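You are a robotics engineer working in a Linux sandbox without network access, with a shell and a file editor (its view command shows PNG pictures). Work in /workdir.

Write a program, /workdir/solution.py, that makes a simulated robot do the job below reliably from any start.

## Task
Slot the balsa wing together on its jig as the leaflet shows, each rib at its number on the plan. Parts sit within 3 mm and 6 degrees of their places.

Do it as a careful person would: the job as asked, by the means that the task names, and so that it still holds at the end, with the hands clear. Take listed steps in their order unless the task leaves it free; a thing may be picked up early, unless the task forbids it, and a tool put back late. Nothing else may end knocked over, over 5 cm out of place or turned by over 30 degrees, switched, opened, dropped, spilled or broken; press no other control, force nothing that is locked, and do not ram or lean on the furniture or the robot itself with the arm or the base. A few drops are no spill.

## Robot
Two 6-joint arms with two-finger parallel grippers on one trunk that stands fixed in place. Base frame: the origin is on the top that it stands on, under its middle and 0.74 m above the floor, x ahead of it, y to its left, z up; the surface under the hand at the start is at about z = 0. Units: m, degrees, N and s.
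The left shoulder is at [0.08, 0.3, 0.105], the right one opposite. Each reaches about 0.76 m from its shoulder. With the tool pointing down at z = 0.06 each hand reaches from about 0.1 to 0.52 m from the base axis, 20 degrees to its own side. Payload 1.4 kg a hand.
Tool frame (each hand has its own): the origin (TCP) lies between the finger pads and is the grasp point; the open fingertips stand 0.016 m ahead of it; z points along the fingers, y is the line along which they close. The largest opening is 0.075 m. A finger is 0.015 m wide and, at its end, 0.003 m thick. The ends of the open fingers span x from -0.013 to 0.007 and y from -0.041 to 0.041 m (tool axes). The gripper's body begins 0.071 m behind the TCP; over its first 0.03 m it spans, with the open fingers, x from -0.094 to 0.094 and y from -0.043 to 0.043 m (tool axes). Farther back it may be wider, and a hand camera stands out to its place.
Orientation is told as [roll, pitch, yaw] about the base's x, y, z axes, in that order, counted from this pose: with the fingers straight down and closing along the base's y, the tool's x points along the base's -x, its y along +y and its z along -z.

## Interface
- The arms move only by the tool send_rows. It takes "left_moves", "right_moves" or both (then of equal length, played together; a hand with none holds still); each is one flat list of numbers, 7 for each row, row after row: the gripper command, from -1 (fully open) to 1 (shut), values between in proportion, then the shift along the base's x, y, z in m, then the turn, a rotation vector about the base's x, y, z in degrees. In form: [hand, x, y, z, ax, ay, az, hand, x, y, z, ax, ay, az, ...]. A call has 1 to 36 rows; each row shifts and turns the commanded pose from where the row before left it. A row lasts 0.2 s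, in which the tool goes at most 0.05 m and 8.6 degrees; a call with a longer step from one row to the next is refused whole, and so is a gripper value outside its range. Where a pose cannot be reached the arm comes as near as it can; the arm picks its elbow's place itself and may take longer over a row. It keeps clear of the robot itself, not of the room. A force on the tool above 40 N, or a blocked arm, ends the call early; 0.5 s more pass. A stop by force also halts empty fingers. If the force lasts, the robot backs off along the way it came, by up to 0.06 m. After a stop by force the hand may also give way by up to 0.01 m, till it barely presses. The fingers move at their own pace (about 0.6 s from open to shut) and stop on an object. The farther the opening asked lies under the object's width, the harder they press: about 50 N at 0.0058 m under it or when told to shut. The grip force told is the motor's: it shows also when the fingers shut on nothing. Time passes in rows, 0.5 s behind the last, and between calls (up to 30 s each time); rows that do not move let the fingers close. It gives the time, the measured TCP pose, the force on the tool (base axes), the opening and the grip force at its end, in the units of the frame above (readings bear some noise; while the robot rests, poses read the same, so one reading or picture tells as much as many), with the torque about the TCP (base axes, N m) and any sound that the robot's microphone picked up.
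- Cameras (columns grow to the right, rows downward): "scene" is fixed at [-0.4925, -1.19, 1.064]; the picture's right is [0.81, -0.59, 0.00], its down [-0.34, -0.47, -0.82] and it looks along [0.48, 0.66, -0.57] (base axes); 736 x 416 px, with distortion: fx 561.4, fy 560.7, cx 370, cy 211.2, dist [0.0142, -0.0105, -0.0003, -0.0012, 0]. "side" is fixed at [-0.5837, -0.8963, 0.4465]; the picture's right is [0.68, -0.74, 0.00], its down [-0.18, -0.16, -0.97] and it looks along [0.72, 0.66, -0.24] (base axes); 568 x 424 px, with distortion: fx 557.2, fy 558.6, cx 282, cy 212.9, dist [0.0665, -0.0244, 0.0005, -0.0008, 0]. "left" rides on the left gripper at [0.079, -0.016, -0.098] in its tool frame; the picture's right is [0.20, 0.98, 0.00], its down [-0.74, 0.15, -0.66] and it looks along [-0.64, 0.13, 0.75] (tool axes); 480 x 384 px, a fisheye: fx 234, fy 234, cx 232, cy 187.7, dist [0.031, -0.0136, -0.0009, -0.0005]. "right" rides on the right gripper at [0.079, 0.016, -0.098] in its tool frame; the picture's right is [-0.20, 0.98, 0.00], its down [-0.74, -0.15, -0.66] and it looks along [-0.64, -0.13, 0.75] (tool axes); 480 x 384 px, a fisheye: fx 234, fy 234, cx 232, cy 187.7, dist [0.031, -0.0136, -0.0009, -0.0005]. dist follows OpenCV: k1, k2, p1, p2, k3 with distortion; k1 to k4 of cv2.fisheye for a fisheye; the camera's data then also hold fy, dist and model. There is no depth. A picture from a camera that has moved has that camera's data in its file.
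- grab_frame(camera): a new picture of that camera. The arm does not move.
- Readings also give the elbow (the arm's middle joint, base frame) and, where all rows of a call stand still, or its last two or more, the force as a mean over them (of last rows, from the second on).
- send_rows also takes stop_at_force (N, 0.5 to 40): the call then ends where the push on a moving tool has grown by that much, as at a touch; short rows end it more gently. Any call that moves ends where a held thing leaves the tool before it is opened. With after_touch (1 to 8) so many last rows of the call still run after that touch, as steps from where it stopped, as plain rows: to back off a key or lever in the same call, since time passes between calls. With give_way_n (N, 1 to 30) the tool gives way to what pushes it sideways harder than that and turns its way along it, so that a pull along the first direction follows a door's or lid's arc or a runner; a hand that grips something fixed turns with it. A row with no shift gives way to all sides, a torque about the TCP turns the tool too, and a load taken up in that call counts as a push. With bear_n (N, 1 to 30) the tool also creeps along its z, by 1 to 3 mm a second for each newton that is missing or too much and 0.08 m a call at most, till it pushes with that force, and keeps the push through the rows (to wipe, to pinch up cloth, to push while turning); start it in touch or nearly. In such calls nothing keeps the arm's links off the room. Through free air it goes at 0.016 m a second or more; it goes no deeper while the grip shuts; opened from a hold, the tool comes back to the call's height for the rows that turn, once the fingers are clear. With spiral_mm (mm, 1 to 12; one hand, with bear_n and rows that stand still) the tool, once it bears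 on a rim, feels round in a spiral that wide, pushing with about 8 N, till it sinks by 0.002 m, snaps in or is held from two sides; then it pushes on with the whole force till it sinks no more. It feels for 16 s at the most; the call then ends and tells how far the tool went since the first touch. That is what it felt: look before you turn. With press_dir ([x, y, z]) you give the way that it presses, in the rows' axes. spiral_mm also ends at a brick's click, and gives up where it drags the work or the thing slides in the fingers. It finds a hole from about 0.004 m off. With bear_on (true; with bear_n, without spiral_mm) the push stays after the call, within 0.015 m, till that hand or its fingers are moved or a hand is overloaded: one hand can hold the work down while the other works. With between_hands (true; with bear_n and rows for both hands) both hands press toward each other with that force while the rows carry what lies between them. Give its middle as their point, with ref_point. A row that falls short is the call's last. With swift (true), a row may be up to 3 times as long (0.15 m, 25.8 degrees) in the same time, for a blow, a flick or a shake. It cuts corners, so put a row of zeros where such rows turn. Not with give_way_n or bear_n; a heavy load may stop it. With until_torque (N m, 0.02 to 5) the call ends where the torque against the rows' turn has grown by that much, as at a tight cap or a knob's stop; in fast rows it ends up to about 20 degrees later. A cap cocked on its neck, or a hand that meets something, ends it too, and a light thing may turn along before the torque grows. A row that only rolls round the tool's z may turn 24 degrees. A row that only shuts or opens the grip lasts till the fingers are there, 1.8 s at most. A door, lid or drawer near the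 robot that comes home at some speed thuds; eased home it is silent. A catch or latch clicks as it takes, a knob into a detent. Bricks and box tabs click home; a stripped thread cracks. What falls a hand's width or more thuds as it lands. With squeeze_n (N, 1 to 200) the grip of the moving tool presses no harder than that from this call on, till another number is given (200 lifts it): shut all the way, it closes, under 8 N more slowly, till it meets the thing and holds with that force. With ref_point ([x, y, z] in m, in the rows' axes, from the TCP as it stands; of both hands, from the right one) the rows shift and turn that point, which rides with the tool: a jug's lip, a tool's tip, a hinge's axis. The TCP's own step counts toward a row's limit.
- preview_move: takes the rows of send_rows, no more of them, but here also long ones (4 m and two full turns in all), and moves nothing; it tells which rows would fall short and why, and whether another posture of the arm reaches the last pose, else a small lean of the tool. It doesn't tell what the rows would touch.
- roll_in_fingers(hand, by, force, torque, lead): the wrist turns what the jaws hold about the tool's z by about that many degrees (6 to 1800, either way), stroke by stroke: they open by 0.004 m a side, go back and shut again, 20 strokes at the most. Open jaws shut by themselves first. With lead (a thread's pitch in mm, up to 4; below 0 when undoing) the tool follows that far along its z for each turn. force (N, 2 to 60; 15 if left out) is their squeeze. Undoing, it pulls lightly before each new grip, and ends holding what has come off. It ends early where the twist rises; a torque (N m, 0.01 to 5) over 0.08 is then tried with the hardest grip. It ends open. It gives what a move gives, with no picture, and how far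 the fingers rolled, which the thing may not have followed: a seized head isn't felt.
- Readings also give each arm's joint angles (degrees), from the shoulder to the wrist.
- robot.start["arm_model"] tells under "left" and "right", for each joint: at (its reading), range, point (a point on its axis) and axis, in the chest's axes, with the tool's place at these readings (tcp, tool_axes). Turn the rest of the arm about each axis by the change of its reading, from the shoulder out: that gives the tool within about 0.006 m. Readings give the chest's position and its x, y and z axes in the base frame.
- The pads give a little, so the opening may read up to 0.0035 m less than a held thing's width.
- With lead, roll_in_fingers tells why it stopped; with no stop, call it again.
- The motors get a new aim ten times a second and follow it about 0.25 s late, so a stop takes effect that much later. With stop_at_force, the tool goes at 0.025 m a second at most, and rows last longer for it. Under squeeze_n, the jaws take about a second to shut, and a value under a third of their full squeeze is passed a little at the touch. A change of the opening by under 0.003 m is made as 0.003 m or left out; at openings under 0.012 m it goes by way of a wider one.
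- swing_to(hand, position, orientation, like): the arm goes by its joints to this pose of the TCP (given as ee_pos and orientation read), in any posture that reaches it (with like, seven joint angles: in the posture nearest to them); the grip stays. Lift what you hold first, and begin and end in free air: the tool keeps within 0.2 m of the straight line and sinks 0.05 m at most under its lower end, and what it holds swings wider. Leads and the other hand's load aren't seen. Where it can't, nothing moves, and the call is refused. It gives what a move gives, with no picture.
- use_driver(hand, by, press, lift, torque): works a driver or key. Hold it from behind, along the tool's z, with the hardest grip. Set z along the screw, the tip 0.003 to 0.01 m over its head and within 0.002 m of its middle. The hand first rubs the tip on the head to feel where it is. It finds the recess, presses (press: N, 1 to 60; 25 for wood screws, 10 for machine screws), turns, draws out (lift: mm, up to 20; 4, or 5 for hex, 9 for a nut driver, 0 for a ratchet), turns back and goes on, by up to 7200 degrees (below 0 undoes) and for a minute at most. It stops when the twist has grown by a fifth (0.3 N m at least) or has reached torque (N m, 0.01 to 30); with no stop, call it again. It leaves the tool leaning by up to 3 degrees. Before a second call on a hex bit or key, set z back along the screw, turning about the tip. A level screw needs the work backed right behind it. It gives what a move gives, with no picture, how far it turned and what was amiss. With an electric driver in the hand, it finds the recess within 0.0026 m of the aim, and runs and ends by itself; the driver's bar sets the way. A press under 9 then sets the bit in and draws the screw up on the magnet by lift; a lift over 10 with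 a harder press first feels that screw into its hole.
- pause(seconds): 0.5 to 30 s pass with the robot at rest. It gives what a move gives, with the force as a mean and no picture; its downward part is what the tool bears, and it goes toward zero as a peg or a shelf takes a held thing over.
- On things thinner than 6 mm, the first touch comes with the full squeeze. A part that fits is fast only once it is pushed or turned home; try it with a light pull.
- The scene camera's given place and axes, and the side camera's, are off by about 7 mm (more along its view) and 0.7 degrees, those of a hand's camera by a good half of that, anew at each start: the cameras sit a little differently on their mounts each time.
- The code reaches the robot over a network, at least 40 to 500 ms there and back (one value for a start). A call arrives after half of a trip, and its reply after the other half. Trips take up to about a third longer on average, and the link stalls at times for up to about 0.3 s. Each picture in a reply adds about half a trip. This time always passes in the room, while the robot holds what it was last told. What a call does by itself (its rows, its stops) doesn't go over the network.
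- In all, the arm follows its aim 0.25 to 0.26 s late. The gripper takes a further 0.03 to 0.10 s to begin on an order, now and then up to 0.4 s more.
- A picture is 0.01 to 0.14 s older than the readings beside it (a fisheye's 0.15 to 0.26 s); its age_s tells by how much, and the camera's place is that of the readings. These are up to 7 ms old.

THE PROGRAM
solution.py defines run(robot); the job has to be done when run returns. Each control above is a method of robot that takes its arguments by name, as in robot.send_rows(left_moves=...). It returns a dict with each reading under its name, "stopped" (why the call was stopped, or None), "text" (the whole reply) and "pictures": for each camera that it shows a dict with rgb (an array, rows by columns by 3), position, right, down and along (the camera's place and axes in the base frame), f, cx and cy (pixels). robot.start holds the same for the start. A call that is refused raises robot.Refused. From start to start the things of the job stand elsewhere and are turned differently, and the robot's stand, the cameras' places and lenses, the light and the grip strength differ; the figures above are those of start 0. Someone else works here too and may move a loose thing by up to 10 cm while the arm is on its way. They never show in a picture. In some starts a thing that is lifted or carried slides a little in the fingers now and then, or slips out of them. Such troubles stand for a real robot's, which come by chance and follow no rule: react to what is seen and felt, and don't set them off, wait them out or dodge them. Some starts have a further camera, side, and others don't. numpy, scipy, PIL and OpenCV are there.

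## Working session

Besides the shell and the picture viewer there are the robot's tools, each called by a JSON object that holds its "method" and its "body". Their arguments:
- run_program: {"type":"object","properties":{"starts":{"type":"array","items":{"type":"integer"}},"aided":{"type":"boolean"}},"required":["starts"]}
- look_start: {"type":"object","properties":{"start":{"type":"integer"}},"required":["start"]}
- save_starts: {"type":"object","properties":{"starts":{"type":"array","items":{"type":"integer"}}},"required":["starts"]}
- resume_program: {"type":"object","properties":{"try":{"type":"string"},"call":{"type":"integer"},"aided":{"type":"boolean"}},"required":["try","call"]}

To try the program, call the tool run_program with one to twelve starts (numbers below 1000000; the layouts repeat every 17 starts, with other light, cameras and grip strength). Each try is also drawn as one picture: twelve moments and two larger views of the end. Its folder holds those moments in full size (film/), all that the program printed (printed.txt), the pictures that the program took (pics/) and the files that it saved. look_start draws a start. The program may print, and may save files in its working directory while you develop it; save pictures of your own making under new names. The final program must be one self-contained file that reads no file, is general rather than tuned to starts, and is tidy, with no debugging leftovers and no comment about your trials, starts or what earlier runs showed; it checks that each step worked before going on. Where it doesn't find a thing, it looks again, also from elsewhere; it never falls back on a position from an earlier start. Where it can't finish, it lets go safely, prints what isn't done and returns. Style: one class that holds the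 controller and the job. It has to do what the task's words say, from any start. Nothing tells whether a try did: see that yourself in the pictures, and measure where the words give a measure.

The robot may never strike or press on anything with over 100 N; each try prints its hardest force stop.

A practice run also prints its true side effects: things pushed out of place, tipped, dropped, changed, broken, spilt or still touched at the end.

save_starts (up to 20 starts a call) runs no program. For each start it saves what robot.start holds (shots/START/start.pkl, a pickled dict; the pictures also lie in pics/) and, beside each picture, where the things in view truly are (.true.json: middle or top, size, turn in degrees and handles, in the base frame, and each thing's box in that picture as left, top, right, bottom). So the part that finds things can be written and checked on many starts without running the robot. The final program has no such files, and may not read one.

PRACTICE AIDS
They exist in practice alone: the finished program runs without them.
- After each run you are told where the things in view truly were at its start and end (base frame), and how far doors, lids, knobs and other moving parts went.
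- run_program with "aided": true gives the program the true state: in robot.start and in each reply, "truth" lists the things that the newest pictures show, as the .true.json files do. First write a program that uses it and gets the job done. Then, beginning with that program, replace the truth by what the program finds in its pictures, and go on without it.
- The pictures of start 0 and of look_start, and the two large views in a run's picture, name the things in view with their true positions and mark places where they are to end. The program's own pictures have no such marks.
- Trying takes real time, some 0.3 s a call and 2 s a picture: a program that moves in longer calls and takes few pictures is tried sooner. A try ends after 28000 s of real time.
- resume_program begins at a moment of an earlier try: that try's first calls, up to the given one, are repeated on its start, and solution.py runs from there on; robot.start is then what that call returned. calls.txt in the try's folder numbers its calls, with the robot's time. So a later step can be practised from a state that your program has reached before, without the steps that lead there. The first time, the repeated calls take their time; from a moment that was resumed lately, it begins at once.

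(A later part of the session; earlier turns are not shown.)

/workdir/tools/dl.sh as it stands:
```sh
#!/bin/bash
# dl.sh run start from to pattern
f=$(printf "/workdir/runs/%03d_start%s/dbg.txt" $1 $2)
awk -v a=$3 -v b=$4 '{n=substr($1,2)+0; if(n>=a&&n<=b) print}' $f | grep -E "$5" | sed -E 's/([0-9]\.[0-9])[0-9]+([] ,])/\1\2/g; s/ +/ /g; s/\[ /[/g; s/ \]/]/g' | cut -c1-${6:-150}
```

{"method": "resume_program", "body": {"try": "050_start710", "call": 484, "aided": true}}

```text
start 710: the program ran to its end; ended at 2854 s after 522 calls; force stops 1, the hardest at 40 N; side effects: none; picture: runs/054_start710/film.png
truly, at the start (base frame, m): number one rib middle [0.388, -0.229, 0.018], turned 180.0 degrees; number two rib middle [0.289, -0.226, 0.018], turned -180.0 degrees; number three rib middle [0.454, -0.224, 0.018], turned 180.0 degrees; number four rib middle [0.223, -0.222, 0.018], turned -180.0 degrees; number five rib middle [0.355, -0.22, 0.018], turned -180.0 degrees; number six rib middle [0.487, -0.217, 0.018], turned -180.0 degrees; number seven rib middle [0.256, -0.215, 0.018], turned -180.0 degrees; number eight rib middle [0.421, -0.213, 0.018], turned -180.0 degrees; number nine rib middle [0.322, -0.211, 0.018], turned -180.0 degrees; main spar middle [0.327, 0.186, 0.019], turned -159.0 degrees; rear spar middle [0.381, 0.354, 0.018], turned 0.0 degrees; trailing edge strip middle [0.38, 0.472, 0.016], turned 6.0 degrees; leading edge dowel middle [0.383, 0.386, 0.016], turned 0.0 degrees; top spar middle [0.383, 0.42, 0.016], turned 0.0 degrees; wing tip block middle [0.458, 0.028, 0.008], turned -171.0 degrees; black gear middle [0.343, -0.41, 0.019], turned -90.0 degrees
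truly, at the end (base frame, m): number one rib middle [0.304, 0.251, 0.024], turned -90.0 degrees; number two rib middle [0.301, 0.09, 0.014], turned -11.0 degrees; number three rib middle [0.454, -0.224, 0.018], turned 180.0 degrees; number four rib middle [0.223, -0.222, 0.018], turned -180.0 degrees; number five rib middle [0.355, -0.22, 0.018], turned -180.0 degrees; number six rib middle [0.487, -0.217, 0.018], turned -180.0 degrees; number seven rib middle [0.256, -0.215, 0.018], turned -180.0 degrees; number eight rib middle [0.421, -0.213, 0.018], turned -180.0 degrees; number nine rib middle [0.322, -0.211, 0.018], turned -180.0 degrees; main spar middle [0.271, 0.087, 0.019], turned -90.0 degrees; rear spar middle [0.317, 0.087, 0.018], turned -90.0 degrees; trailing edge strip middle [0.365, 0.093, 0.016], turned -90.0 degrees; leading edge dowel middle [0.383, 0.386, 0.016], turned 0.0 degrees; top spar middle [0.383, 0.42, 0.016], turned 0.0 degrees; wing tip block middle [0.458, 0.028, 0.008], turned -171.0 degrees; ball bearing middle [0.233, -0.41, 0.017], turned -90.0 degrees
lost
the right arm stopped: a move fell short
the fingers haven't got the rib 2
the fingers haven't got the rib 2
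the fingers haven't got the rib 2
the fingers haven't got the rib 2
the fingers haven't got the rib 2
the fingers haven't got the rib 2
the fingers haven't got the rib 2
the rib 2 isn't where it was
the rib 2 isn't where it was
the fingers haven't got the rib 2
EXC LookupError("the rib 2 doesn't go into its seat")
calls 522 sim 2854.0 cpu 613 wall 1461
```

```bash
cd /workdir; tools/dl.sh 54 710 0 999 "state|TROUBLE|plan|lowered|way out|pull|Error|File|gap" 150 | head -90
```

```text
[20] TROUBLE lost
[47] state rib 2 [27.9 -89.8 1.5 67.6 -71.3 -71.5] 258.7 132.1 truth (array([-16.2, -119.5 , -10.]), 10.0, 90, [0.0, 0.0])
[47] way out rib 2 -6.0 12.5 roll 90 [-1. 0.0 0.] [-3.1 -31.8 -0.3]
[53] pull [2.0 2.6 -2.8] [0.4 3.5 -3.0 0.5 -0.0 0.6] [2.4, -2.2, 0.4]
[54] pull [2.0 2.6 -5.3] [0.6 2.5 -5.0 0.5 -0.1 0.1] [0.5, -1.5, 0.5]
[55] pull [2.0 2.6 -7.8] [1.2 2.6 -8.5 0.5 -0.1 0.2] [-2.5, 1.7, -0.4]
[56] pull [2.0 2.6 -10.3] [0.6 3.8 -11.2 0.4 -0.0 0.4] [3.0, -3.0, 0.1]
[57] pull [2.0 2.6 -12.8] [0.2 3.1 -13.7 0.5 -0.0 0.1] [2.1, -1.3, -0.2]
[58] pull [2.0 2.6 -15.3] [1. 2.9 -15.2 0.4 -0.1 0.1] [-1.1, 1.2, -0.3]
[59] pull [2.0 2.6 -17.8] [-0.0 3.4 -18.5 0.5 -0.1 0.0] [1.4, -1.2, 0.7]
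[60] pull [2.0 2.6 -20.3] [0.9 2.8 -20.7 0.5 -0.1 0.0] [-2.2, 1.9, -0.8]
[61] pull [2.0 2.6 -22.8] [0.8 3.4 -23.1 0.5 -0.1 0.0] [-1.9, 1.6, 0.1]
[62] pull [2.0 2.6 -25.3] [0.3 3.2 -24.0 0.4 -0.2 -0.0] [-1.8, 0.8, 5.8]
[63] pull [4.5 2.4 -25.3] [1.3 4.1 -24. 0.5 0.0 0.2] [-2.5, 0.9, 6.3]
[64] pull [7.0 2.3 -25.3] [1.7 4.8 -23.8 0.7 0.6 0.5] [-0.8, -2.4, 8.8]
[65] pull [9.5 2.1 -25.3] [2.1 5.1 -23.9 0.7 1.1 0.6] [-1.0, -3.0, 9.8]
[66] pull [12.0 2.0 -25.3] [4.0 6.9 -23.6 1.0 1.6 0.7] [-0.9, -1.6, 5.7]
[67] pull [14.5 1.9 -25.3] [4.6 7.9 -23.4 1.3 1.7 0.8] [1.1, -1.7, 7.1]
[68] pull [17.0 1.7 -25.3] [9.3 6.9 -23.6 1.2 1.6 0.8] [-4.4, 2.1, 3.4]
[74] state rib 2 [33.7 -89.9 1.7 67.8 -71.1 -71.4] 259.1 142.6 truth (array([-11.2, -120.5 , -10.]), 12.0, 90, [0.0, 0.0])
[74] way out rib 2 -0.5 1.0 roll 90 [-1. 0.0 0.] [-2.3 -31.0 -0.2]
[86] gap 0.0
[86] TROUBLE the fingers haven't got the rib 2
[109] state rib 2 [33.5 -90.0 1.4 67.6 -71.2 -71.4] 259.1 133.1 truth (array([-11.2, -120.5 , -10.]), 12.0, 90, [0.0, 0.0])
[109] way out rib 2 -0.5 2.6 roll 90 [-1. 0.0 0.] [-2.5 -31.1 -0.4]
[122] gap 0.0
[122] TROUBLE the fingers haven't got the rib 2
[145] state rib 2 [33.3 -89.9 1.4 67.7 -71.1 -71.3] 258.8 133.0 truth (array([-11.2, -120.5 , -10.]), 12.0, 90, [0.0, 0.0])
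[145] way out rib 2 -0.5 5.5 roll 90 [-1. 0.0 0.] [-2.6 -31.0 -0.4]
[158] gap 0.0
[158] TROUBLE the fingers haven't got the rib 2
[181] state rib 2 [33.3 -89.9 1.5 67.6 -71.0 -71.4] 258.9 132.9 truth (array([-11.2, -120.5 , -10.]), 12.0, 90, [0.0, 0.0])
[181] way out rib 2 -0.5 5.4 roll 90 [-1. 0.0 0.] [-2.6 -31.0 -0.3]
[197] gap 0.0
[197] TROUBLE the fingers haven't got the rib 2
[220] state rib 2 [33.3 -90. 1.4 67.8 -71.3 -71.1] 258.8 133.3 truth (array([-11.2, -120.5 , -10.]), 12.0, 90, [0.0, 0.0])
[220] way out rib 2 -0.5 5.6 roll 90 [-1. 0.0 0.] [-2.7 -31.1 -0.4]
[233] gap 0.0
[233] TROUBLE the fingers haven't got the rib 2
[256] state rib 2 [33.2 -89.9 1.4 67.9 -71.2 -71.2] 258.8 133.2 truth (array([-11.2, -120.5 , -10.]), 12.0, 90, [0.0, 0.0])
[256] way out rib 2 -1.0 5.6 roll 90 [-1. 0.0 0.] [-2.7 -31.0 -0.5]
[269] gap 0.0
[269] TROUBLE the fingers haven't got the rib 2
[292] state rib 2 [33.3 -89.9 1.7 67.9 -71.2 -71.3] 259.0 133.3 truth (array([-11.2, -120.5 , -10.]), 12.0, 90, [0.0, 0.0])
[292] way out rib 2 -0.5 5.3 roll 90 [-1. 0.0 0.] [-2.6 -31.0 -0.2]
[305] gap 0.0
[305] TROUBLE the fingers haven't got the rib 2
[328] state rib 2 [30.6 -90.1 1.7 68.3 -70.9 -70.7] 257.9 132.2 truth (array([-13.2, -120.5 , -10.]), 13.0, 90, [0.0, 0.0])
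[328] way out rib 2 -3.5 12.4 roll 90 [-1. 0.0 0.] [-3.0 -31.4 -0.3]
[334] pull [0.7 0.1 -2.4] [0.2 0.3 -1.7 0.1 0.0 -0.0] [1.1, -0.5, 0.6]
[335] pull [0.7 0.1 -4.9] [-0.3 0.3 -4.6 0.0 0.0 -0.1] [2.7, -1.6, 1.0]
[336] pull [0.7 0.1 -7.4] [-0.7 0.9 -7.2 0.0 0.0 -0.0] [-0.5, -0.5, -0.6]
[337] pull [0.7 0.1 -9.9] [-0.2 0.4 -8.6 -0.0 -0.0 -0.0] [1.7, 0.3, 0.5]
[338] pull [0.7 0.1 -12.4] [-0.7 1.4 -12.8 0.2 0.1 0.0] [0.2, 0.4, -0.9]
[339] pull [0.7 0.1 -14.9] [0.1 1.0 -14.5 0.1 0.0 0.0] [1.9, -1.2, 0.2]
[340] pull [0.7 0.1 -17.4] [-0.0 1.1 -17.3 0.0 -0.0 -0.0] [1.6, -0.7, 0.6]
[341] pull [0.7 0.1 -19.9] [0.0 1.8 -19.1 0.1 0.0 0.0] [-1.3, 0.9, 4.1]
[342] pull [3.2 0.0 -19.9] [0.8 1.2 -19.0 0.1 0.4 0.2] [-2.4, 2.0, 0.1]
[343] pull [3.2 0.0 -22.4] [1.1 1.7 -19.5 0.0 0.4 0.3] [-2.4, 2.0, 6.4]
[344] pull [5.7 -0.0 -22.4] [1.5 2.0 -19.4 0.4 0.7 0.4] [-0.7, -2.7, 10.3]
[345] pull [8.2 -0.2 -22.4] [1.9 2.4 -19.4 0.3 1.2 0.7] [-1.1, -2.4, 9.6]
[346] pull [10.7 -0.3 -22.4] [2.6 2.4 -19.4 0.3 1.8 0.8] [-3.6, 0.0, 6.8]
[347] pull [13.1 -0.4 -22.4] [3.0 2.7 -19.2 0.4 2.2 0.9] [-1.8, -3.4, 10.4]
[348] pull [15.6 -0.5 -22.4] [3.5 2.9 -19.3 0.4 2.7 1.0] [-5.3, 0.8, 8.7]
[349] pull [18.1 -0.6 -22.4] [4.3 3.5 -19.2 0.4 2.9 1.2] [-5.8, 0.1, 8.9]
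[350] pull [20.6 -0.7 -22.4] [8.3 4.1 -19.5 0.8 2.6 1.0] [-5.0, 1.1, 6.7]
[356] state rib 2 [33.8 -89.1 1.6 67.9 -70.3 -71.1] 257.4 138.9 truth (array([-10.2, -119.5 , -10.]), 14.0, 90, [0.0, 0.0])
[356] way out rib 2 -0.5 0.9 roll 89 [-1. 0.0 0.] [-2.8 -31.4 -0.2]
[366] TROUBLE the rib 2 isn't where it was
[389] state rib 2 [34.1 -89.5 -0.6 0.1 -0.4 -91.4] 252.6 36.0 truth (array([1.7, -120.5 , 0.]), 179.0, 0, [0.0, 0.0])
[389] way out rib 2 -7.0 0.0 roll 0 [-1. 0.0 0.] [-2.2 -31.2 -0.5]
[389] plan rib 2 left grip 3 fetch [0 0] 2.7 direct 2.7 None
[406] TROUBLE the rib 2 isn't where it was
[447] state rib 2 [17.5 -89.9 1.8 -72.6 67.0 -64.7] 235.8 120.0 truth (array([0.7, -119.5 , -10.]), -3.0, 90, [0.0, 0.0])
[447] way out rib 2 4.0 10.1 roll -88 [-1. -0.0 0.] [-2.3 -31.5 -0.6]
[453] pull [-0.9 2.6 -2.4] [-1.7 1.5 -2.9 0.3 0.4 0.1] [2.4, -2.3, 0.3]
[454] pull [-0.9 2.6 -4.9] [-1.6 1.4 -5.7 0.2 0.3 -0.0] [-0.8, 1.0, -1.4]
[455] pull [-0.9 2.6 -7.4] [-1.8 1.0 -7.6 0.1 0.2 -0.0] [1.7, -1.1, 0.9]
[456] pull [-0.9 2.6 -9.9] [-1.7 1.2 -9.7 0.1 0.2 -0.0] [-0.9, -0.1, -0.9]
[457] pull [-0.9 2.6 -12.4] [-1.4 0.7 -13. 0.0 0.0 -0.1] [0.9, -1.7, 0.9]
[458] pull [-0.9 2.6 -14.9] [-1.6 0.9 -15.1 0.0 0.0 -0.1] [2.2, -1.5, 1.0]
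[459] pull [-0.9 2.6 -17.4] [-2.1 1.1 -18.0 0.3 0.2 -0.1] [-2.0, 1.6, 0.6]
[460] pull [-0.9 2.6 -19.9] [-1.8 1.3 -18.5 0.3 0.1 -0.1] [-1.9, 1.2, 3.2]
[461] pull [-0.9 2.6 -22.4] [-1.7 1.3 -19.0 0.4 0.1 -0.1] [-1.0, 0.4, 10.0]
[462] pull [-3.3 2.4 -22.4] [-2.2 1.2 -18.9 0.5 -0.2 -0.4] [1.1, -1.7, 11.6]
[463] pull [-5.8 2.2 -22.4] [-2.5 1.2 -19.0 0.3 -0.8 -0.4] [1.6, -3.0, 11.7]
[464] pull [-8.3 2.0 -22.4] [-3.1 0.6 -19.1 0.2 -1.0 -0.6] [1.4, -1.5, 11.9]
[465] pull [-10.8 1.8 -22.4] [-3.5 0.7 -19.3 0.4 -1.7 -0.6] [0.3, 0.2, 9.5]
[466] pull [-13.3 1.6 -22.4] [-4.2 0.2 -19.0 0.4 -2.3 -0.9] [1.8, -1.4, 8.9]
[467] pull [-15.8 1.4 -22.4] [-5.1 0.0 -18.9 0.5 -2.7 -1.0] [3.3, -0.2, 8.3]
```

```bash
cd /workdir && cp final_050.py solution.py && ls && wc -l final.py final_050.py src/*.py
```

```text
dev
final.py
final_017.py
final_023.py
final_031.py
final_033.py
final_042.py
final_050.py
mk
mkfinal
pics
runs
shots
solution.py
src
src_014
src_016
src_017
src_021
src_022
src_031
src_033
src_042
src_050
start0
tools
v
  1899 final.py
  1854 final_050.py
   170 src/a_geometry.py
   247 src/b_shapes.py
   410 src/c_vision.py
  1095 src/d_builder.py
  5675 total
```

```bash
cd /workdir && cat src/d_builder.py
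```

```text
# ------------------------------------------------------------- the builder

FIXTURES = ("jig", "rib rack", "stick rack")
TABLE = ((0.08, 0.72), (-0.6, 0.6))
SLACK = np.array([0.13, 0.09, 0.09, 0.12, 0.1, 0.13]) * DEG
SHAKE = np.array([0.5, 0.8, -0.8, 1.3, 1.3, 1.3]) * DEG
FULL_GAP = 75 * MM
HEADROOM = 55 * MM
SQUEEZE = 20
PADS_GIVE = 0.7 * MM
OPENINGS = np.array([3, 5, 8, 14]) * MM
DETOUR = 2.5
ASKEW = 30 * MM
TRIM_STEP = np.repeat([6 * MM, 2 * DEG], 3)
LEAN = np.array([2.5 * MM, 2.5 * MM, 0, 0, 0, 0.6 * DEG])
FAR_END_UP = np.array([15 * MM, 0, 0, 0, -20 * DEG, 0])
ONTO_NOSE = shift(-33 * MM, 4 * MM, 6.5 * MM)
NEAR_LIMIT = 0.15
LEAFLET_REACH = 0.24
MEETING = shift(0.3, 0, 0.14)
PLAY = (1, 0.3, 0.2), (1, 0.1, 0.2)
SLIDE = (3, 0.1, 1.2), (0.2, 2, 0.1)
SHOVE = (3, 2, 1.5), (2, 1, 1)
GRIPPER_BODY = np.array([(x, y, z) for x, z in ((-95, -50), (-45, -50), (10, -50), (60, -65), (105, -70))
                         for y in range(-45, 46, 9)]) * MM


def other_hand(hand):
    return HANDS[hand == HANDS[0]]


class WingBuilder:
    """The controller and the job. A step that goes wrong raises RuntimeError and is tried anew."""

    def __init__(self, robot):
        self.robot, self.reading, self.troubles = robot, robot.start, (RuntimeError, robot.Refused)
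        self.parts, self.random = make_parts(), np.random.default_rng(0)
        self.shapes = {name: part.shape for name, part in self.parts.items()}
        self.shapes.update(zip(FIXTURES, (jig_shape(), rib_rack_shape(), stick_rack_shape())))
        self.fingers = {side: finger_shape(side) for side in (-1, 1)}
        self.fine_grid, self.coarse_grid = make_grid(*TABLE, 1 * MM), make_grid(*TABLE, 4 * MM)
        unknowns = [*self.shapes, *map(" ".join, product(HANDS, ("foot", "offset", "slack", "camera")))]
        self.blocks = {name: slice(6 * index, 6 * index + 6) for index, name in enumerate(unknowns)}
        self.covariance = np.zeros((6 * len(unknowns),) * 2)
        self.things, self.last_seen, self.arms, self.far_limit, self.side = {}, {}, {}, 0.155, np.zeros(3)
        for hand in HANDS:
            picture, tool = robot.start["pictures"][hand], self.read_tool(hand)
            chain, mount = make_chain(robot.start, hand), inverse(tool) @ camera_pose(picture)
            self.arms[hand] = Record(chain=chain, lens=make_lens(picture), mount=mount, joints=chain.home,
                                     offset=np.zeros(6), slack=np.zeros(6), trim=np.zeros(6), command=tool,
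                                     gap=FULL_GAP, parked=False)
            pivot = adjoint(shift(*chain.points[0]))
            self.believe(f"{hand} foot", None, np.eye(4), pivot @ doubt(3, (0.5, 0.8, 0)) @ pivot.T)
            self.believe(f"{hand} camera", hand, mount, doubt(3.5, 0.35))
            self.renew(f"{hand} offset", np.eye(6) * (2 * DEG) ** 2)
            self.renew(f"{hand} slack", np.diag(SLACK ** 2))
        for one, other in product(HANDS, HANDS):
            self.covariance[self.blocks[f"{one} foot"], self.blocks[f"{other} foot"]] += doubt((30, 30, 0), (0, 0, 6))

    # ---- what is known

    def renew(self, name, covariance):
        block = self.blocks[name]
        self.covariance[block], self.covariance[:, block] = 0, 0
        self.covariance[block, block] = covariance

    def loosen(self, name, covariance):
        self.covariance[self.blocks[name], self.blocks[name]] += covariance

    def believe(self, name, parent, frame, covariance):
        """Take a thing to be at this pose in a fixture's or a hand's axes (None: the base's)."""
        self.things[name] = Record(parent=parent, frame=frame)
        self.renew(name, covariance)

    def forget(self, name):
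        self.last_seen[name] = self.where(name)
        del self.things[name]

    def lose(self, name, reason):
        """End a step because a part isn't as believed; unless a hand holds it, it has to be sought anew."""
        if self.things[name].parent not in HANDS:
            self.forget(name)
        raise RuntimeError(reason)

    def locate(self, name):
        """A pose in the base, and the step in its own axes that a change of each unknown makes."""
        if name is None:
            return np.eye(4), np.zeros((6, len(self.covariance)))
        if name in HANDS:
            arm = self.arms[name]
            tool, jacobian = forward(arm.chain, arm.joints + arm.offset + arm.slack)
            foot, slopes = self.locate(f"{name} foot")
            slopes = adjoint(inverse(tool)) @ slopes
            for kind in ("offset", "slack"):
                slopes[:, self.blocks[f"{name} {kind}"]] = adjoint(pose(axes=tool[:3, :3].T)) @ jacobian
            return foot @ tool, slopes
        thing = self.things[name]
        parent, slopes = self.locate(thing.parent)
        slopes = adjoint(inverse(thing.frame)) @ slopes
        slopes[:, self.blocks[name]] += np.eye(6)
        return parent @ thing.frame, slopes

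    def relate(self, name, other):
        (frame, slopes), (origin, origin_slopes) = self.locate(name), self.locate(other)
        frame = inverse(origin) @ frame
        return frame, slopes - adjoint(inverse(frame)) @ origin_slopes

    def where(self, name, other=None):
        return self.relate(name, other)[0]

    def carried_by(self, parent):
        return [name for name in ORDER if name in self.things and self.things[name].parent == parent]

    def absorb(self, slopes, firmness, pull, floor):
        """One update of the filter by a fit, which is trusted no further than the floor."""
        across = self.covariance @ slopes.T
        gain = across @ np.linalg.inv(np.eye(6) + firmness @ (slopes @ across + floor))
        change = gain @ pull
        self.covariance -= gain @ firmness @ across.T
        self.covariance = (self.covariance + self.covariance.T) / 2
        for name, thing in self.things.items():
            thing.frame = nudged(thing.frame, change[self.blocks[name]])
        for hand, arm in self.arms.items():
            arm.offset += change[self.blocks[f"{hand} offset"]]
            arm.slack += change[self.blocks[f"{hand} slack"]]

    def heights(self, without=None):
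        """The height of what stands on the table, over the fine grid."""
        names = [name for name in self.shapes if name in self.things and name != without]
        return from_above([(self.shapes[name], self.where(name)) for name in names], self.fine_grid)[0]

    def obstacles(self, name):
        """The heights of all but this part, and of the room left for the leaflet that leans back behind the jig."""
        heights = self.heights(without=name)
        x, y, _ = np.moveaxis(apply(self.where(None, "jig"), np.dstack([self.fine_grid.places, heights])), -1, 0)
        return np.maximum(heights, 2 * (x - self.far_limit) * (abs(y) < LEAFLET_REACH), dtype=np.float32)

    def height_at(self, heights, points):
        return lookup(heights, (points[..., :2] - self.fine_grid.origin) / self.fine_grid.cell)

    def buried(self, points, heights):
        """Whether most of these points lie well within other things."""
        return np.median(self.height_at(cv2.dilate(heights, None, iterations=2), points) - points[:, 2]) > 3 * MM

    # ---- seeing

    def sketch(self, view, trial=()):
        """Draw the fingers, the known things and those on trial (name: pose) as a view would show them."""
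        base = inverse(view.camera)
        frames = dict({name: self.where(name) for name in self.shapes if name in self.things}, **dict(trial))
        placed = {name: (self.shapes[name], base @ frame) for name, frame in frames.items()}
        for side, shape in self.fingers.items():
            placed[side] = shape, self.where(view.hand, f"{view.hand} camera") @ shift(y=side * view.gap / 2)
        drawing = draw(view, placed, base[:3, 2])
        view.clear = view.lens.inside & ~grown(covered(drawing, self.fingers) > 0, 4)
        return drawing

    def marks_of(self, view, drawing, names, frame):
        """The marks of drawn things, as those of one body with this pose in the camera."""
        found = [(edge_marks(view, drawing, name, view.lens.inside if name in self.fingers else view.clear),
                  inverse(frame) @ drawing.placed[name][1]) for name in names]
        found = [item for item in found if item[0]]
        return joined(found) if found else None

    def measure(self, view, name, marks, floor, least=0.38):
        """Fit marks that ride on a thing, and learn from the fit if it is a good one."""
        if not marks:
            return None
        frame, slopes = self.relate(name, f"{view.hand} camera")
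        fit = fit_edges(view, marks, frame, slopes @ self.covariance @ slopes.T + floor)
        fit.good = fit.match > least and fit.surprise < 6 and fit.size > 8
        if fit.good:
            self.absorb(slopes, fit.firmness, fit.pull, floor)
            view.camera = self.where(f"{view.hand} camera")
        return fit

    def track(self, view):
        camera = f"{view.hand} camera"
        held = self.carried_by(view.hand)
        fixtures = sorted((name for name in FIXTURES if name in self.things),
                          key=lambda name: norm(self.where(name, view.hand)[:3, 3]))
        drawing = self.sketch(view)
        for name in fixtures[:1]:
            marks = self.marks_of(view, drawing, [name] + self.carried_by(name), drawing.placed[name][1])
            self.measure(view, name, marks, doubt(0.3, 0.1))
            drawing = self.sketch(view)
        if not held:
            marks = self.marks_of(view, drawing, self.fingers, self.where(view.hand, camera))
            marks = marks and chosen(marks, marks["point"][:, 2] > -45 * MM)
            self.measure(view, view.hand, marks, doubt(0.4, 0.5))
        for name in fixtures + [name for name in ORDER if name in self.things]:
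            if norm(drawing.placed[name][1][:3, 3]) < 0.4:
                self.measure(view, name, edge_marks(view, drawing, name, view.clear), doubt(0.1, 0.04))
        return view

    def snap(self, hand):
        view = make_view(self.robot.grab_frame(camera=hand)["pictures"][hand], self.arms[hand].lens)
        view.hand, view.gap, view.camera = hand, self.reading[f"{hand}_finger_gap"], self.where(f"{hand} camera")
        return view

    def look(self, hand):
        return self.track(self.snap(hand))

    def try_place(self, views, members, frame, covariance):
        """Fit a group (name: pose in the group) to views from a guessed pose, without believing in it."""
        for share in (1, 0.2, 0.03):
            fits, left = [], covariance * share
            for view in views:
                drawing = self.sketch(view, {name: frame @ own for name, own in members.items()})
                seen = inverse(view.camera) @ frame
                marks = self.marks_of(view, drawing, members, seen)
                if marks:
                    fit = fit_edges(view, marks, seen, left)
                    fit.bare = bare_spots(view, drawing, list(members)[-1])
                    frame = view.camera @ fit.frame
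                    left = np.linalg.inv(np.linalg.inv(left) + fit.firmness) + doubt(0.6, 0.15)
                    fits.append(fit)
        size = sum(fit.size for fit in fits)
        return Record(frame=frame, fits=fits, size=size, match=sum(fit.size * fit.match for fit in fits) / (size + 1e-9))

    def shows(self, view, name, leeway=0):
        """Whether a view bears out that a part is where it is believed to be, and not elsewhere within the leeway."""
        drawing = self.sketch(view)
        marks, bare = edge_marks(view, drawing, name, view.clear), bare_spots(view, drawing, name)
        if not marks:
            return False
        fit, rival = (fit_edges(view, marks, drawing.placed[name][1], doubt(0.4, 0.1) + more) for more in (0, leeway))
        self.say('   shows', name, round(fit.match * 100), round(rival.match * 100), round(fit.size), bare.sum(), len(bare))
        return (fit.match > max(0.22 if bare.any() else 0.13, 0.75 * rival.match) and fit.size > 8
                and bare.sum() * self.parts[name].length < 16 * MM * len(bare))

    # ---- moving

    def read_tool(self, hand):
        return shift(*self.reading[f"{hand}_ee_pos"]) @ turn(*self.reading[f"{hand}_orientation"]) @ DOWN

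    def bearing(self, hand):
        return self.reading[f"{hand}_contact_force"][2]

    def send(self, hand, commands, rest=2, **options):
        """Play commanded poses, one a row where a row can go that far, and some rows of rest."""
        arm, units = self.arms[hand], np.repeat([1, DEG], 3)
        poses = [arm.command, *commands]
        poses = np.array(poses + poses[-1:] * rest)
        steps = base_step(poses[:-1], poses[1:])
        counts = rows_for(steps, 1.15).astype(int) + 1
        steps = np.repeat(steps / counts[:, None], counts, 0)
        for batch in np.split(steps, range(36, len(steps), 36)):
            rows = np.insert(batch / units, 0, 1 - 2 * arm.gap / FULL_GAP, 1)
            self.reading = self.robot.send_rows(**{f"{hand}_moves": rows.ravel().tolist()}, **options)
            arm.command, arm.parked = reduce(moved, batch, arm.command), False
            self.note_joints(hand)
            trouble = self.reading["stopped"] or ("out of reach" in self.reading["text"] and "a move fell short")
            if trouble:
                arm.command, arm.trim = self.read_tool(hand), np.zeros(6)
                raise RuntimeError(f"the {hand} arm stopped: {trouble}")

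    def note_joints(self, hand):
        """Read an arm's joints; the farther they have turned, the less is left of what was known of their slack."""
        arm, block = self.arms[hand], self.blocks[f"{hand} slack"]
        earlier, arm.joints = arm.joints, backward(arm.chain, self.read_tool(hand))[0]
        kept = 0.94 * np.exp(-abs(arm.joints - earlier).max() / (40 * DEG))
        arm.slack *= kept
        self.covariance[block] *= kept
        self.covariance[:, block] *= kept
        self.loosen(f"{hand} slack", np.diag(SLACK ** 2) * (1 - kept ** 2))
        self.loosen(f"{hand} offset", np.eye(6) * (0.01 * DEG) ** 2)

    def commands_for(self, hand, tools, shake=0):
        """What to command so that the tool truly gets to these poses; a shake frees the joints' friction."""
        arm = self.arms[hand]
        joints = backward(arm.chain, self.where(None, f"{hand} foot") @ tools)[0] - arm.offset - arm.slack
        joints += (shake * (-1) ** np.arange(len(tools)))[:, None] * SHAKE
        return within_reach(arm.chain, np.array([moved(tool, arm.trim) for tool in forward(arm.chain, joints)[0]]))

    def move(self, hand, *tools, speed=1.0, rest=2):
        """Go through these poses on straight lines, turning the way that the wrist can without dipping the load."""
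        arm, commands = self.arms[hand], []
        corners = np.array([arm.command, *self.commands_for(hand, tools)])
        joints, share = backward(arm.chain, corners)[0], np.linspace(0, 1, 200)[:, None]
        for start, end, first, last in zip(corners, corners[1:], joints, joints[1:]):
< truncated lines 282-816 >
...self.commands_for(hand, path, (np.arange(rows)[::-1] / 4).clip(0, 0.6)), rest=0)
        step = base_step(tools[0], self.where(hand))
        lag = on_way(max(level, step[2] - MM)) - step
        descent.level, descent.lean = level, (descent.lean + 0.5 * lag).clip(-LEAN, LEAN)
        self.say('     down', round(level / MM, 1), mmdeg(step), 'lean', mmdeg(descent.lean)[[0, 1, 5]], 'W' * bool(wiggle), self.bearing(hand))
        return step[2], norm(lag[:2]) + abs(lag[5]) * reach

    def sink(self, hand, name, descent, height):
        """Let a held part down a little at a time till it bears on something. Gives the height at which it does."""
        stalls = 0
        while stalls < (1 if height < MM else 2 if self.bearing(hand) > 3.5 else 4) and height > -3 * MM:
            earlier = height
            height = self.follow(hand, name, descent, height - (3.3 + 1.5 * stalls) * MM)[0]
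            stalls = stalls + 1 if earlier - height < 0.6 * MM or self.bearing(hand) > 7 else 0
        return height

    def work_in(self, hand, name, descent, height, wiggle):
        """Wiggle a part under a light push, so that its notches find their mates, and let it down farther."""
        return self.sink(hand, name, descent, self.follow(hand, name, descent, height - 2 * MM, wiggle)[0])

    def slide(self, hand, far, deep=0):
        """Shift a hand toward the wing's root, a little at a time."""
        tool, rootward = shift(z=-deep) @ self.where(hand), self.where("jig")[:3, 1]
        path = [pose(rootward * far * share) @ tool for share in np.linspace(0.1, 1.8, 18).clip(max=1)]
        self.send(hand, self.commands_for(hand, path, 0.5), rest=0)
        self.say('   slid', mmdeg(base_step(tool, self.where(hand))), self.reading[hand + '_contact_force'])

    def ease(self, hand, name, descent, height):
        """Take the push off a part that is down. A plain stick is then slid up to the root stop.

        Fingers that bear on the tip block draw it up to its own stop, which makes room for the dowel's end.
        """
        self.follow(hand, name, descent, height - 0.5 * MM)
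        if self.near_seat(name) and height < 4 * MM:
            if self.parts[name].plain:
                self.slide(hand, 5.5 * MM - self.parts[name].way[-1][1, 3])
            elif self.arms[hand].gap:
                self.slide(hand, -18 * MM, 1 * MM)

    def lower(self, hand, name, way, attempts):
        """Bring a held part down along its way. Where it stays on a rim: lift it, look, and try a little aside."""
        part = self.parts[name]

        def start():
            return way[0] @ inverse(self.things[name].frame)

        self.travel(hand, start())
        self.loosen(name, part_doubt(part, (3, 0, 0.3), (0, 0.3, 0)))
        before = self.things[name].frame
        self.watch(hand, name)
        self.say('   held', mmdeg(own_step(before, self.things[name].frame)))
        self.steer(hand, name, start, 2 * MM)
        descent = Record(way=way, level=way[0][2, 3] - way[-1][2, 3], lean=np.zeros(6), probe=np.zeros(6))
        for attempt in range(1, attempts + 1):
            for _ in range(3):
                height, lag = self.follow(hand, name, descent, descent.level - 0.7 * MM)
                if lag < 0.9 * MM:
                    break
            height = self.sink(hand, name, descent, height)
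            if attempts > 1 and height > 1.2 * MM:
                height = self.work_in(hand, name, descent, height, min(1.6 + 0.6 * attempt, 3.4) * MM)
            self.say('   lowered', round(height / MM, 1), 'probe', mmdeg(descent.probe)[[0, 1, 5]], 'part', mmdeg(own_step(way[-1], self.where(name))), 'in hand', mmdeg(own_step(before, self.things[name].frame)))
            if height < (1.8 + 0.7 * attempt) * MM or attempt == attempts:
                break
            descent.lean /= 2
            self.follow(hand, name, descent, height + 4.5 * MM)
            self.loosen(name, part_doubt(part, (0.3, 0, 0.3), (0, 0.7, 0)))
            self.watch(hand, name)
            descent.probe = self.random.normal(size=6) * [1, 1, 0, 0, 0, 2 / part.length] * 0.2 * MM * attempt
        self.ease(hand, name, descent, height)

    def press_home(self, hand, name):
        """Work a part that is on its way into the seat straight down, levelling it as it goes."""
        seat, held = self.where("jig") @ self.parts[name].seat, self.things[name].frame
        step = base_step(seat @ inverse(held), self.where(hand))
        way = [moved(seat @ inverse(held), np.r_[0, 0, max(step[2], 3 * MM), step[3:5], 0]) @ held, seat]
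        descent = Record(way=way, level=step[2], lean=np.zeros(6), probe=step * [1, 1, 0, 0, 0, 1])
        height = self.sink(hand, name, descent, step[2])
        descent.probe = np.zeros(6)
        for wiggle in (2.2 * MM, 3.4 * MM):
            height = self.work_in(hand, name, descent, height, wiggle) if height > 1.2 * MM else height
        self.ease(hand, name, descent, height)

    def press_block(self, name="tip block"):
        """Press the tip block home with shut fingers on its nose, for there is no room to grip it beside the last rib."""
        part, seat = self.parts[name], self.where("jig") @ self.parts[name].seat
        hand, tool = self.handiest(seat @ ONTO_NOSE @ part.grips, part.costs)
        grip = inverse(seat) @ tool

        def aim(height):
            frame, top = self.where(name), shift(*part.shape.middle * [1, 1, 2])
            return shift(z=height) @ levelled(frame @ top) @ inverse(top) @ grip

        self.arms[hand].gap = OPENINGS[0]
        self.travel(hand, aim(0))
        self.steer(hand, name, lambda: aim(8 * MM), 1.6 * MM)
        self.believe(name, hand, inverse(grip), doubt(1, 1))
        self.press_home(hand, name)
        self.release(hand, name)

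    def give_up_hold(self, hand, name):
        """Expect a part to settle. Fingers that pinch it are set to open; at its seat, where room is scarce, just a little."""
        part, frame, pinched = self.parts[name], self.where(name, "jig"), self.arms[hand].gap == 0
        miss = norm(own_step(part.seat @ part.way[-1], frame)[[part.across, 2]])
        if self.near_seat(name) and (miss < 3 * MM or not pinched):
            frame = part.seat
        tilts = 1 + part.width / (6 * MM), 7 * MM / part.length / DEG, 0.5
        self.believe(name, "jig", frame, part_doubt(part, (2, 1, 1.5), tilts))
        if pinched:
            narrow = OPENINGS[:1] if name == "tip block" else OPENINGS[1:-1]
            self.arms[hand].gap = self.gap_for(name, self.where(hand), narrow if self.near_seat(name) else OPENINGS[1:])

    def release(self, hand, name):
        """Take the strain off the arm, open, and draw the fingers out along their length."""
        tool = self.where(hand)
        self.send(hand, self.commands_for(hand, [tool]), rest=0)
        self.give_up_hold(hand, name)
        self.send(hand, [], rest=3)
        self.move(hand, tool @ shift(z=-20 * MM), speed=0.15, rest=0)
        self.move(hand, self.raised(hand, self.where(hand)), rest=0)

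    def recover(self, hand):
        """After trouble: let go of what is in its notches or isn't truly held, rise, and come to rest in free air."""
        arm = self.arms[hand]
        for name in self.carried_by(hand):
            if self.near_seat(name, 8 * MM):
                self.give_up_hold(hand, name)
            elif not self.holds(hand, name):
                self.forget(name)
        if arm.gap == 0 and not self.carried_by(hand):
            arm.gap = min(FULL_GAP, self.reading[f"{hand}_finger_gap"] + OPENINGS[-1])
        for _ in range(3):
            try:
                self.send(hand, [], rest=3)
                self.move(hand, self.raised(hand, self.where(hand)), speed=0.3)
                self.settle(hand, shift(z=15 * MM) @ self.in_lane(hand, self.raised(hand, self.where(hand))))
                arm.command, arm.trim = self.read_tool(hand), np.zeros(6)
                return
            except self.troubles as trouble:
                print(trouble)

    def near_seat(self, name, limit=12 * MM):
        """Whether all of a part's middle line lies this close to its place in the seat."""
        part = self.parts[name]
        misses = norm(apply(self.where(name, "jig") - part.seat, part.spine)) if name in self.things else np.inf
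        return np.max(misses) < limit + part.width / 4

    def seated(self, name, limit=2.6 * MM):
        """Whether a part lies in its seat; close to it, the notches rule out what a view leaves open sideways."""
        part = self.parts[name]
        if part.plain and self.where(name, "jig")[1, 1] + self.where(name, "stick rack")[1, 1] / 2 < 0:
            self.believe(name, None, self.where(name) @ about_middle(part.shape, turn(yaw=180)), doubt(1, 0.5))
        frame, slopes = self.relate(name, "jig")
        step, covariance, guided = own_step(part.seat, frame), slopes @ self.covariance @ slopes.T, [part.across, 5]
        notched = step - covariance[:, guided] @ np.linalg.solve(covariance[np.ix_(guided, guided)], step[guided])
        free, notched = (norm(s[:3] + np.cross(s[3:], part.shape.corners)).max() for s in (step, notched))
        self.say('state', name, mmdeg(step), round(free / MM, 1), round(notched / MM, 1), 'truth', self.truly(name))
        return free < 6 * MM and min(free, notched) < limit

    def carry(self, hand, name, rest):
        """Take a held part to its seat, or to a rest; after trouble, once more if it is still held."""
        part = self.parts[name]
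        for last in (False, True):
            try:
                if rest is None:
                    return self.lower(hand, name, self.where("jig") @ part.seat @ part.way, 6)
                return self.lower(hand, name, [shift(z=8 * MM) @ rest, rest], 1)
            except self.troubles as trouble:
                self.say('TROUBLE', trouble)
                self.recover(hand)
                if last or not self.carried_by(hand):
                    raise

    def put_down(self, hand):
        """Set what a hand still holds on the nearest free place, or else on the flat end of the stick rack."""
        for name in self.carried_by(hand):
            grip = self.stance(name, self.where(hand)).on_floor @ inverse(self.things[name].frame)
            rests = self.rests(name, self.obstacles(name)) or [self.where("stick rack") @ STICK_BERTHS[2]]
            tools = np.array(rests) @ grip
            distances = norm(tools[:, :3, 3] - self.where(hand)[:3, 3])
            tool = tools[(self.spare(hand, tools)[0].clip(max=10) - 10 * distances).argmax()]
            self.travel(hand, tool)
            for height in np.arange(20, -5, -3) * MM:
                self.move(hand, shift(z=height) @ tool, speed=0.2, rest=0)
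                if self.bearing(hand) > 4:
                    break
            self.release(hand, name)

    def check(self, name):
        """Look at a part; where it is near its seat but not plainly in it, look from elsewhere too.

        A notched stick that isn't in may be the wrong way round or a notch off, so its pose is then found anew.
        """
        views = [self.watch(self.inspect(name), name)]
        if self.near_seat(name, ASKEW) and not self.seated(name, 1.3 * MM):
            views.append(self.watch(self.inspect(name, afresh=True), name))
            if name in ORDER[:3] and not self.seated(name):
                self.find(name, views)

    def fit(self, name):
        """Bring a part into its seat from wherever it is, unless a look shows it there.

        One that has stuck on its way in is pressed home. If that doesn't help, it is taken out and put in anew, unless
        later parts are in, which would come out with it. For a stuck dowel, the tip block is first seen to.
        """
        part, pressed, pulls, cramped, failures = self.parts[name], False, 0, name == "dowel", 0
        for _ in range(15):
            try:
                for hand in HANDS:
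                    self.put_down(hand)
                if name not in self.things:
                    self.find(name)
                if self.things[name].parent == "jig" or self.near_seat(name):
                    self.check(name)
                if self.seated(name):
                    self.believe(name, "jig", part.seat, part_doubt(part, *PLAY))
                    return
                place, way = self.way_out(name)
                if failures > pulls and norm(way) > 2 * MM and not self.near_seat(name):
                    pulls += 1
                    self.pull_free(name, place, way)
                    continue
                if self.stance(name) is not part:
                    self.stand_up(name)
                    continue
                if cramped and self.near_seat(name, ASKEW):
                    cramped = False
                    self.press_block()
                    continue
                built_in = any(map(self.near_seat, ORDER[ORDER.index(name) + 1:]))
                hemmed_in = name == "tip block" and self.where(name, "jig")[2, 1] < 0.15
                pressed = self.near_seat(name, ASKEW) if built_in else self.near_seat(name) and (hemmed_in or not pressed)
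                if pressed and name == "tip block":
                    self.press_block()
                    continue
                hand, grip, rest = self.plan(name, failures)
                self.grasp(hand, name, grip)
                if pressed:
                    self.press_home(hand, name)
                else:
                    self.lift(hand, name)
                    self.carry(hand, name, rest)
                self.release(hand, name)
            except self.troubles as trouble:
                self.say('TROUBLE', trouble)
                print(trouble)
                failures += 1
                for hand in HANDS:
                    if not self.arms[hand].parked:
                        self.recover(hand)
        raise LookupError(f"the {name} doesn't go into its seat")

    def run(self):
        """Fit the parts in the leaflet's order. Go over the ribs before a stick is laid on them, and over all at the end."""
        left_to_do = list(ORDER)
        try:
            self.survey()
            for name in ORDER:
                for rib in RIBS if self.parts[name].plain else ():
                    self.fit(rib)
                self.fit(name)
                left_to_do.remove(name)
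            for name in ORDER[1:-1]:
                self.fit(name)
            print("The wing is slotted together.")
        except (LookupError, *self.troubles) as trouble:
            print(f"Not done, for {trouble}. Left to fit: {', '.join(left_to_do) or 'nothing'}.")
        for hand in HANDS:
            try:
                self.put_down(hand)
                self.park(hand)
            except self.troubles as trouble:
                print(trouble)


def mmdeg(s): return np.asarray(s) / np.repeat([MM, DEG], 3)


def run(robot):
    WingBuilder(robot).run()
```

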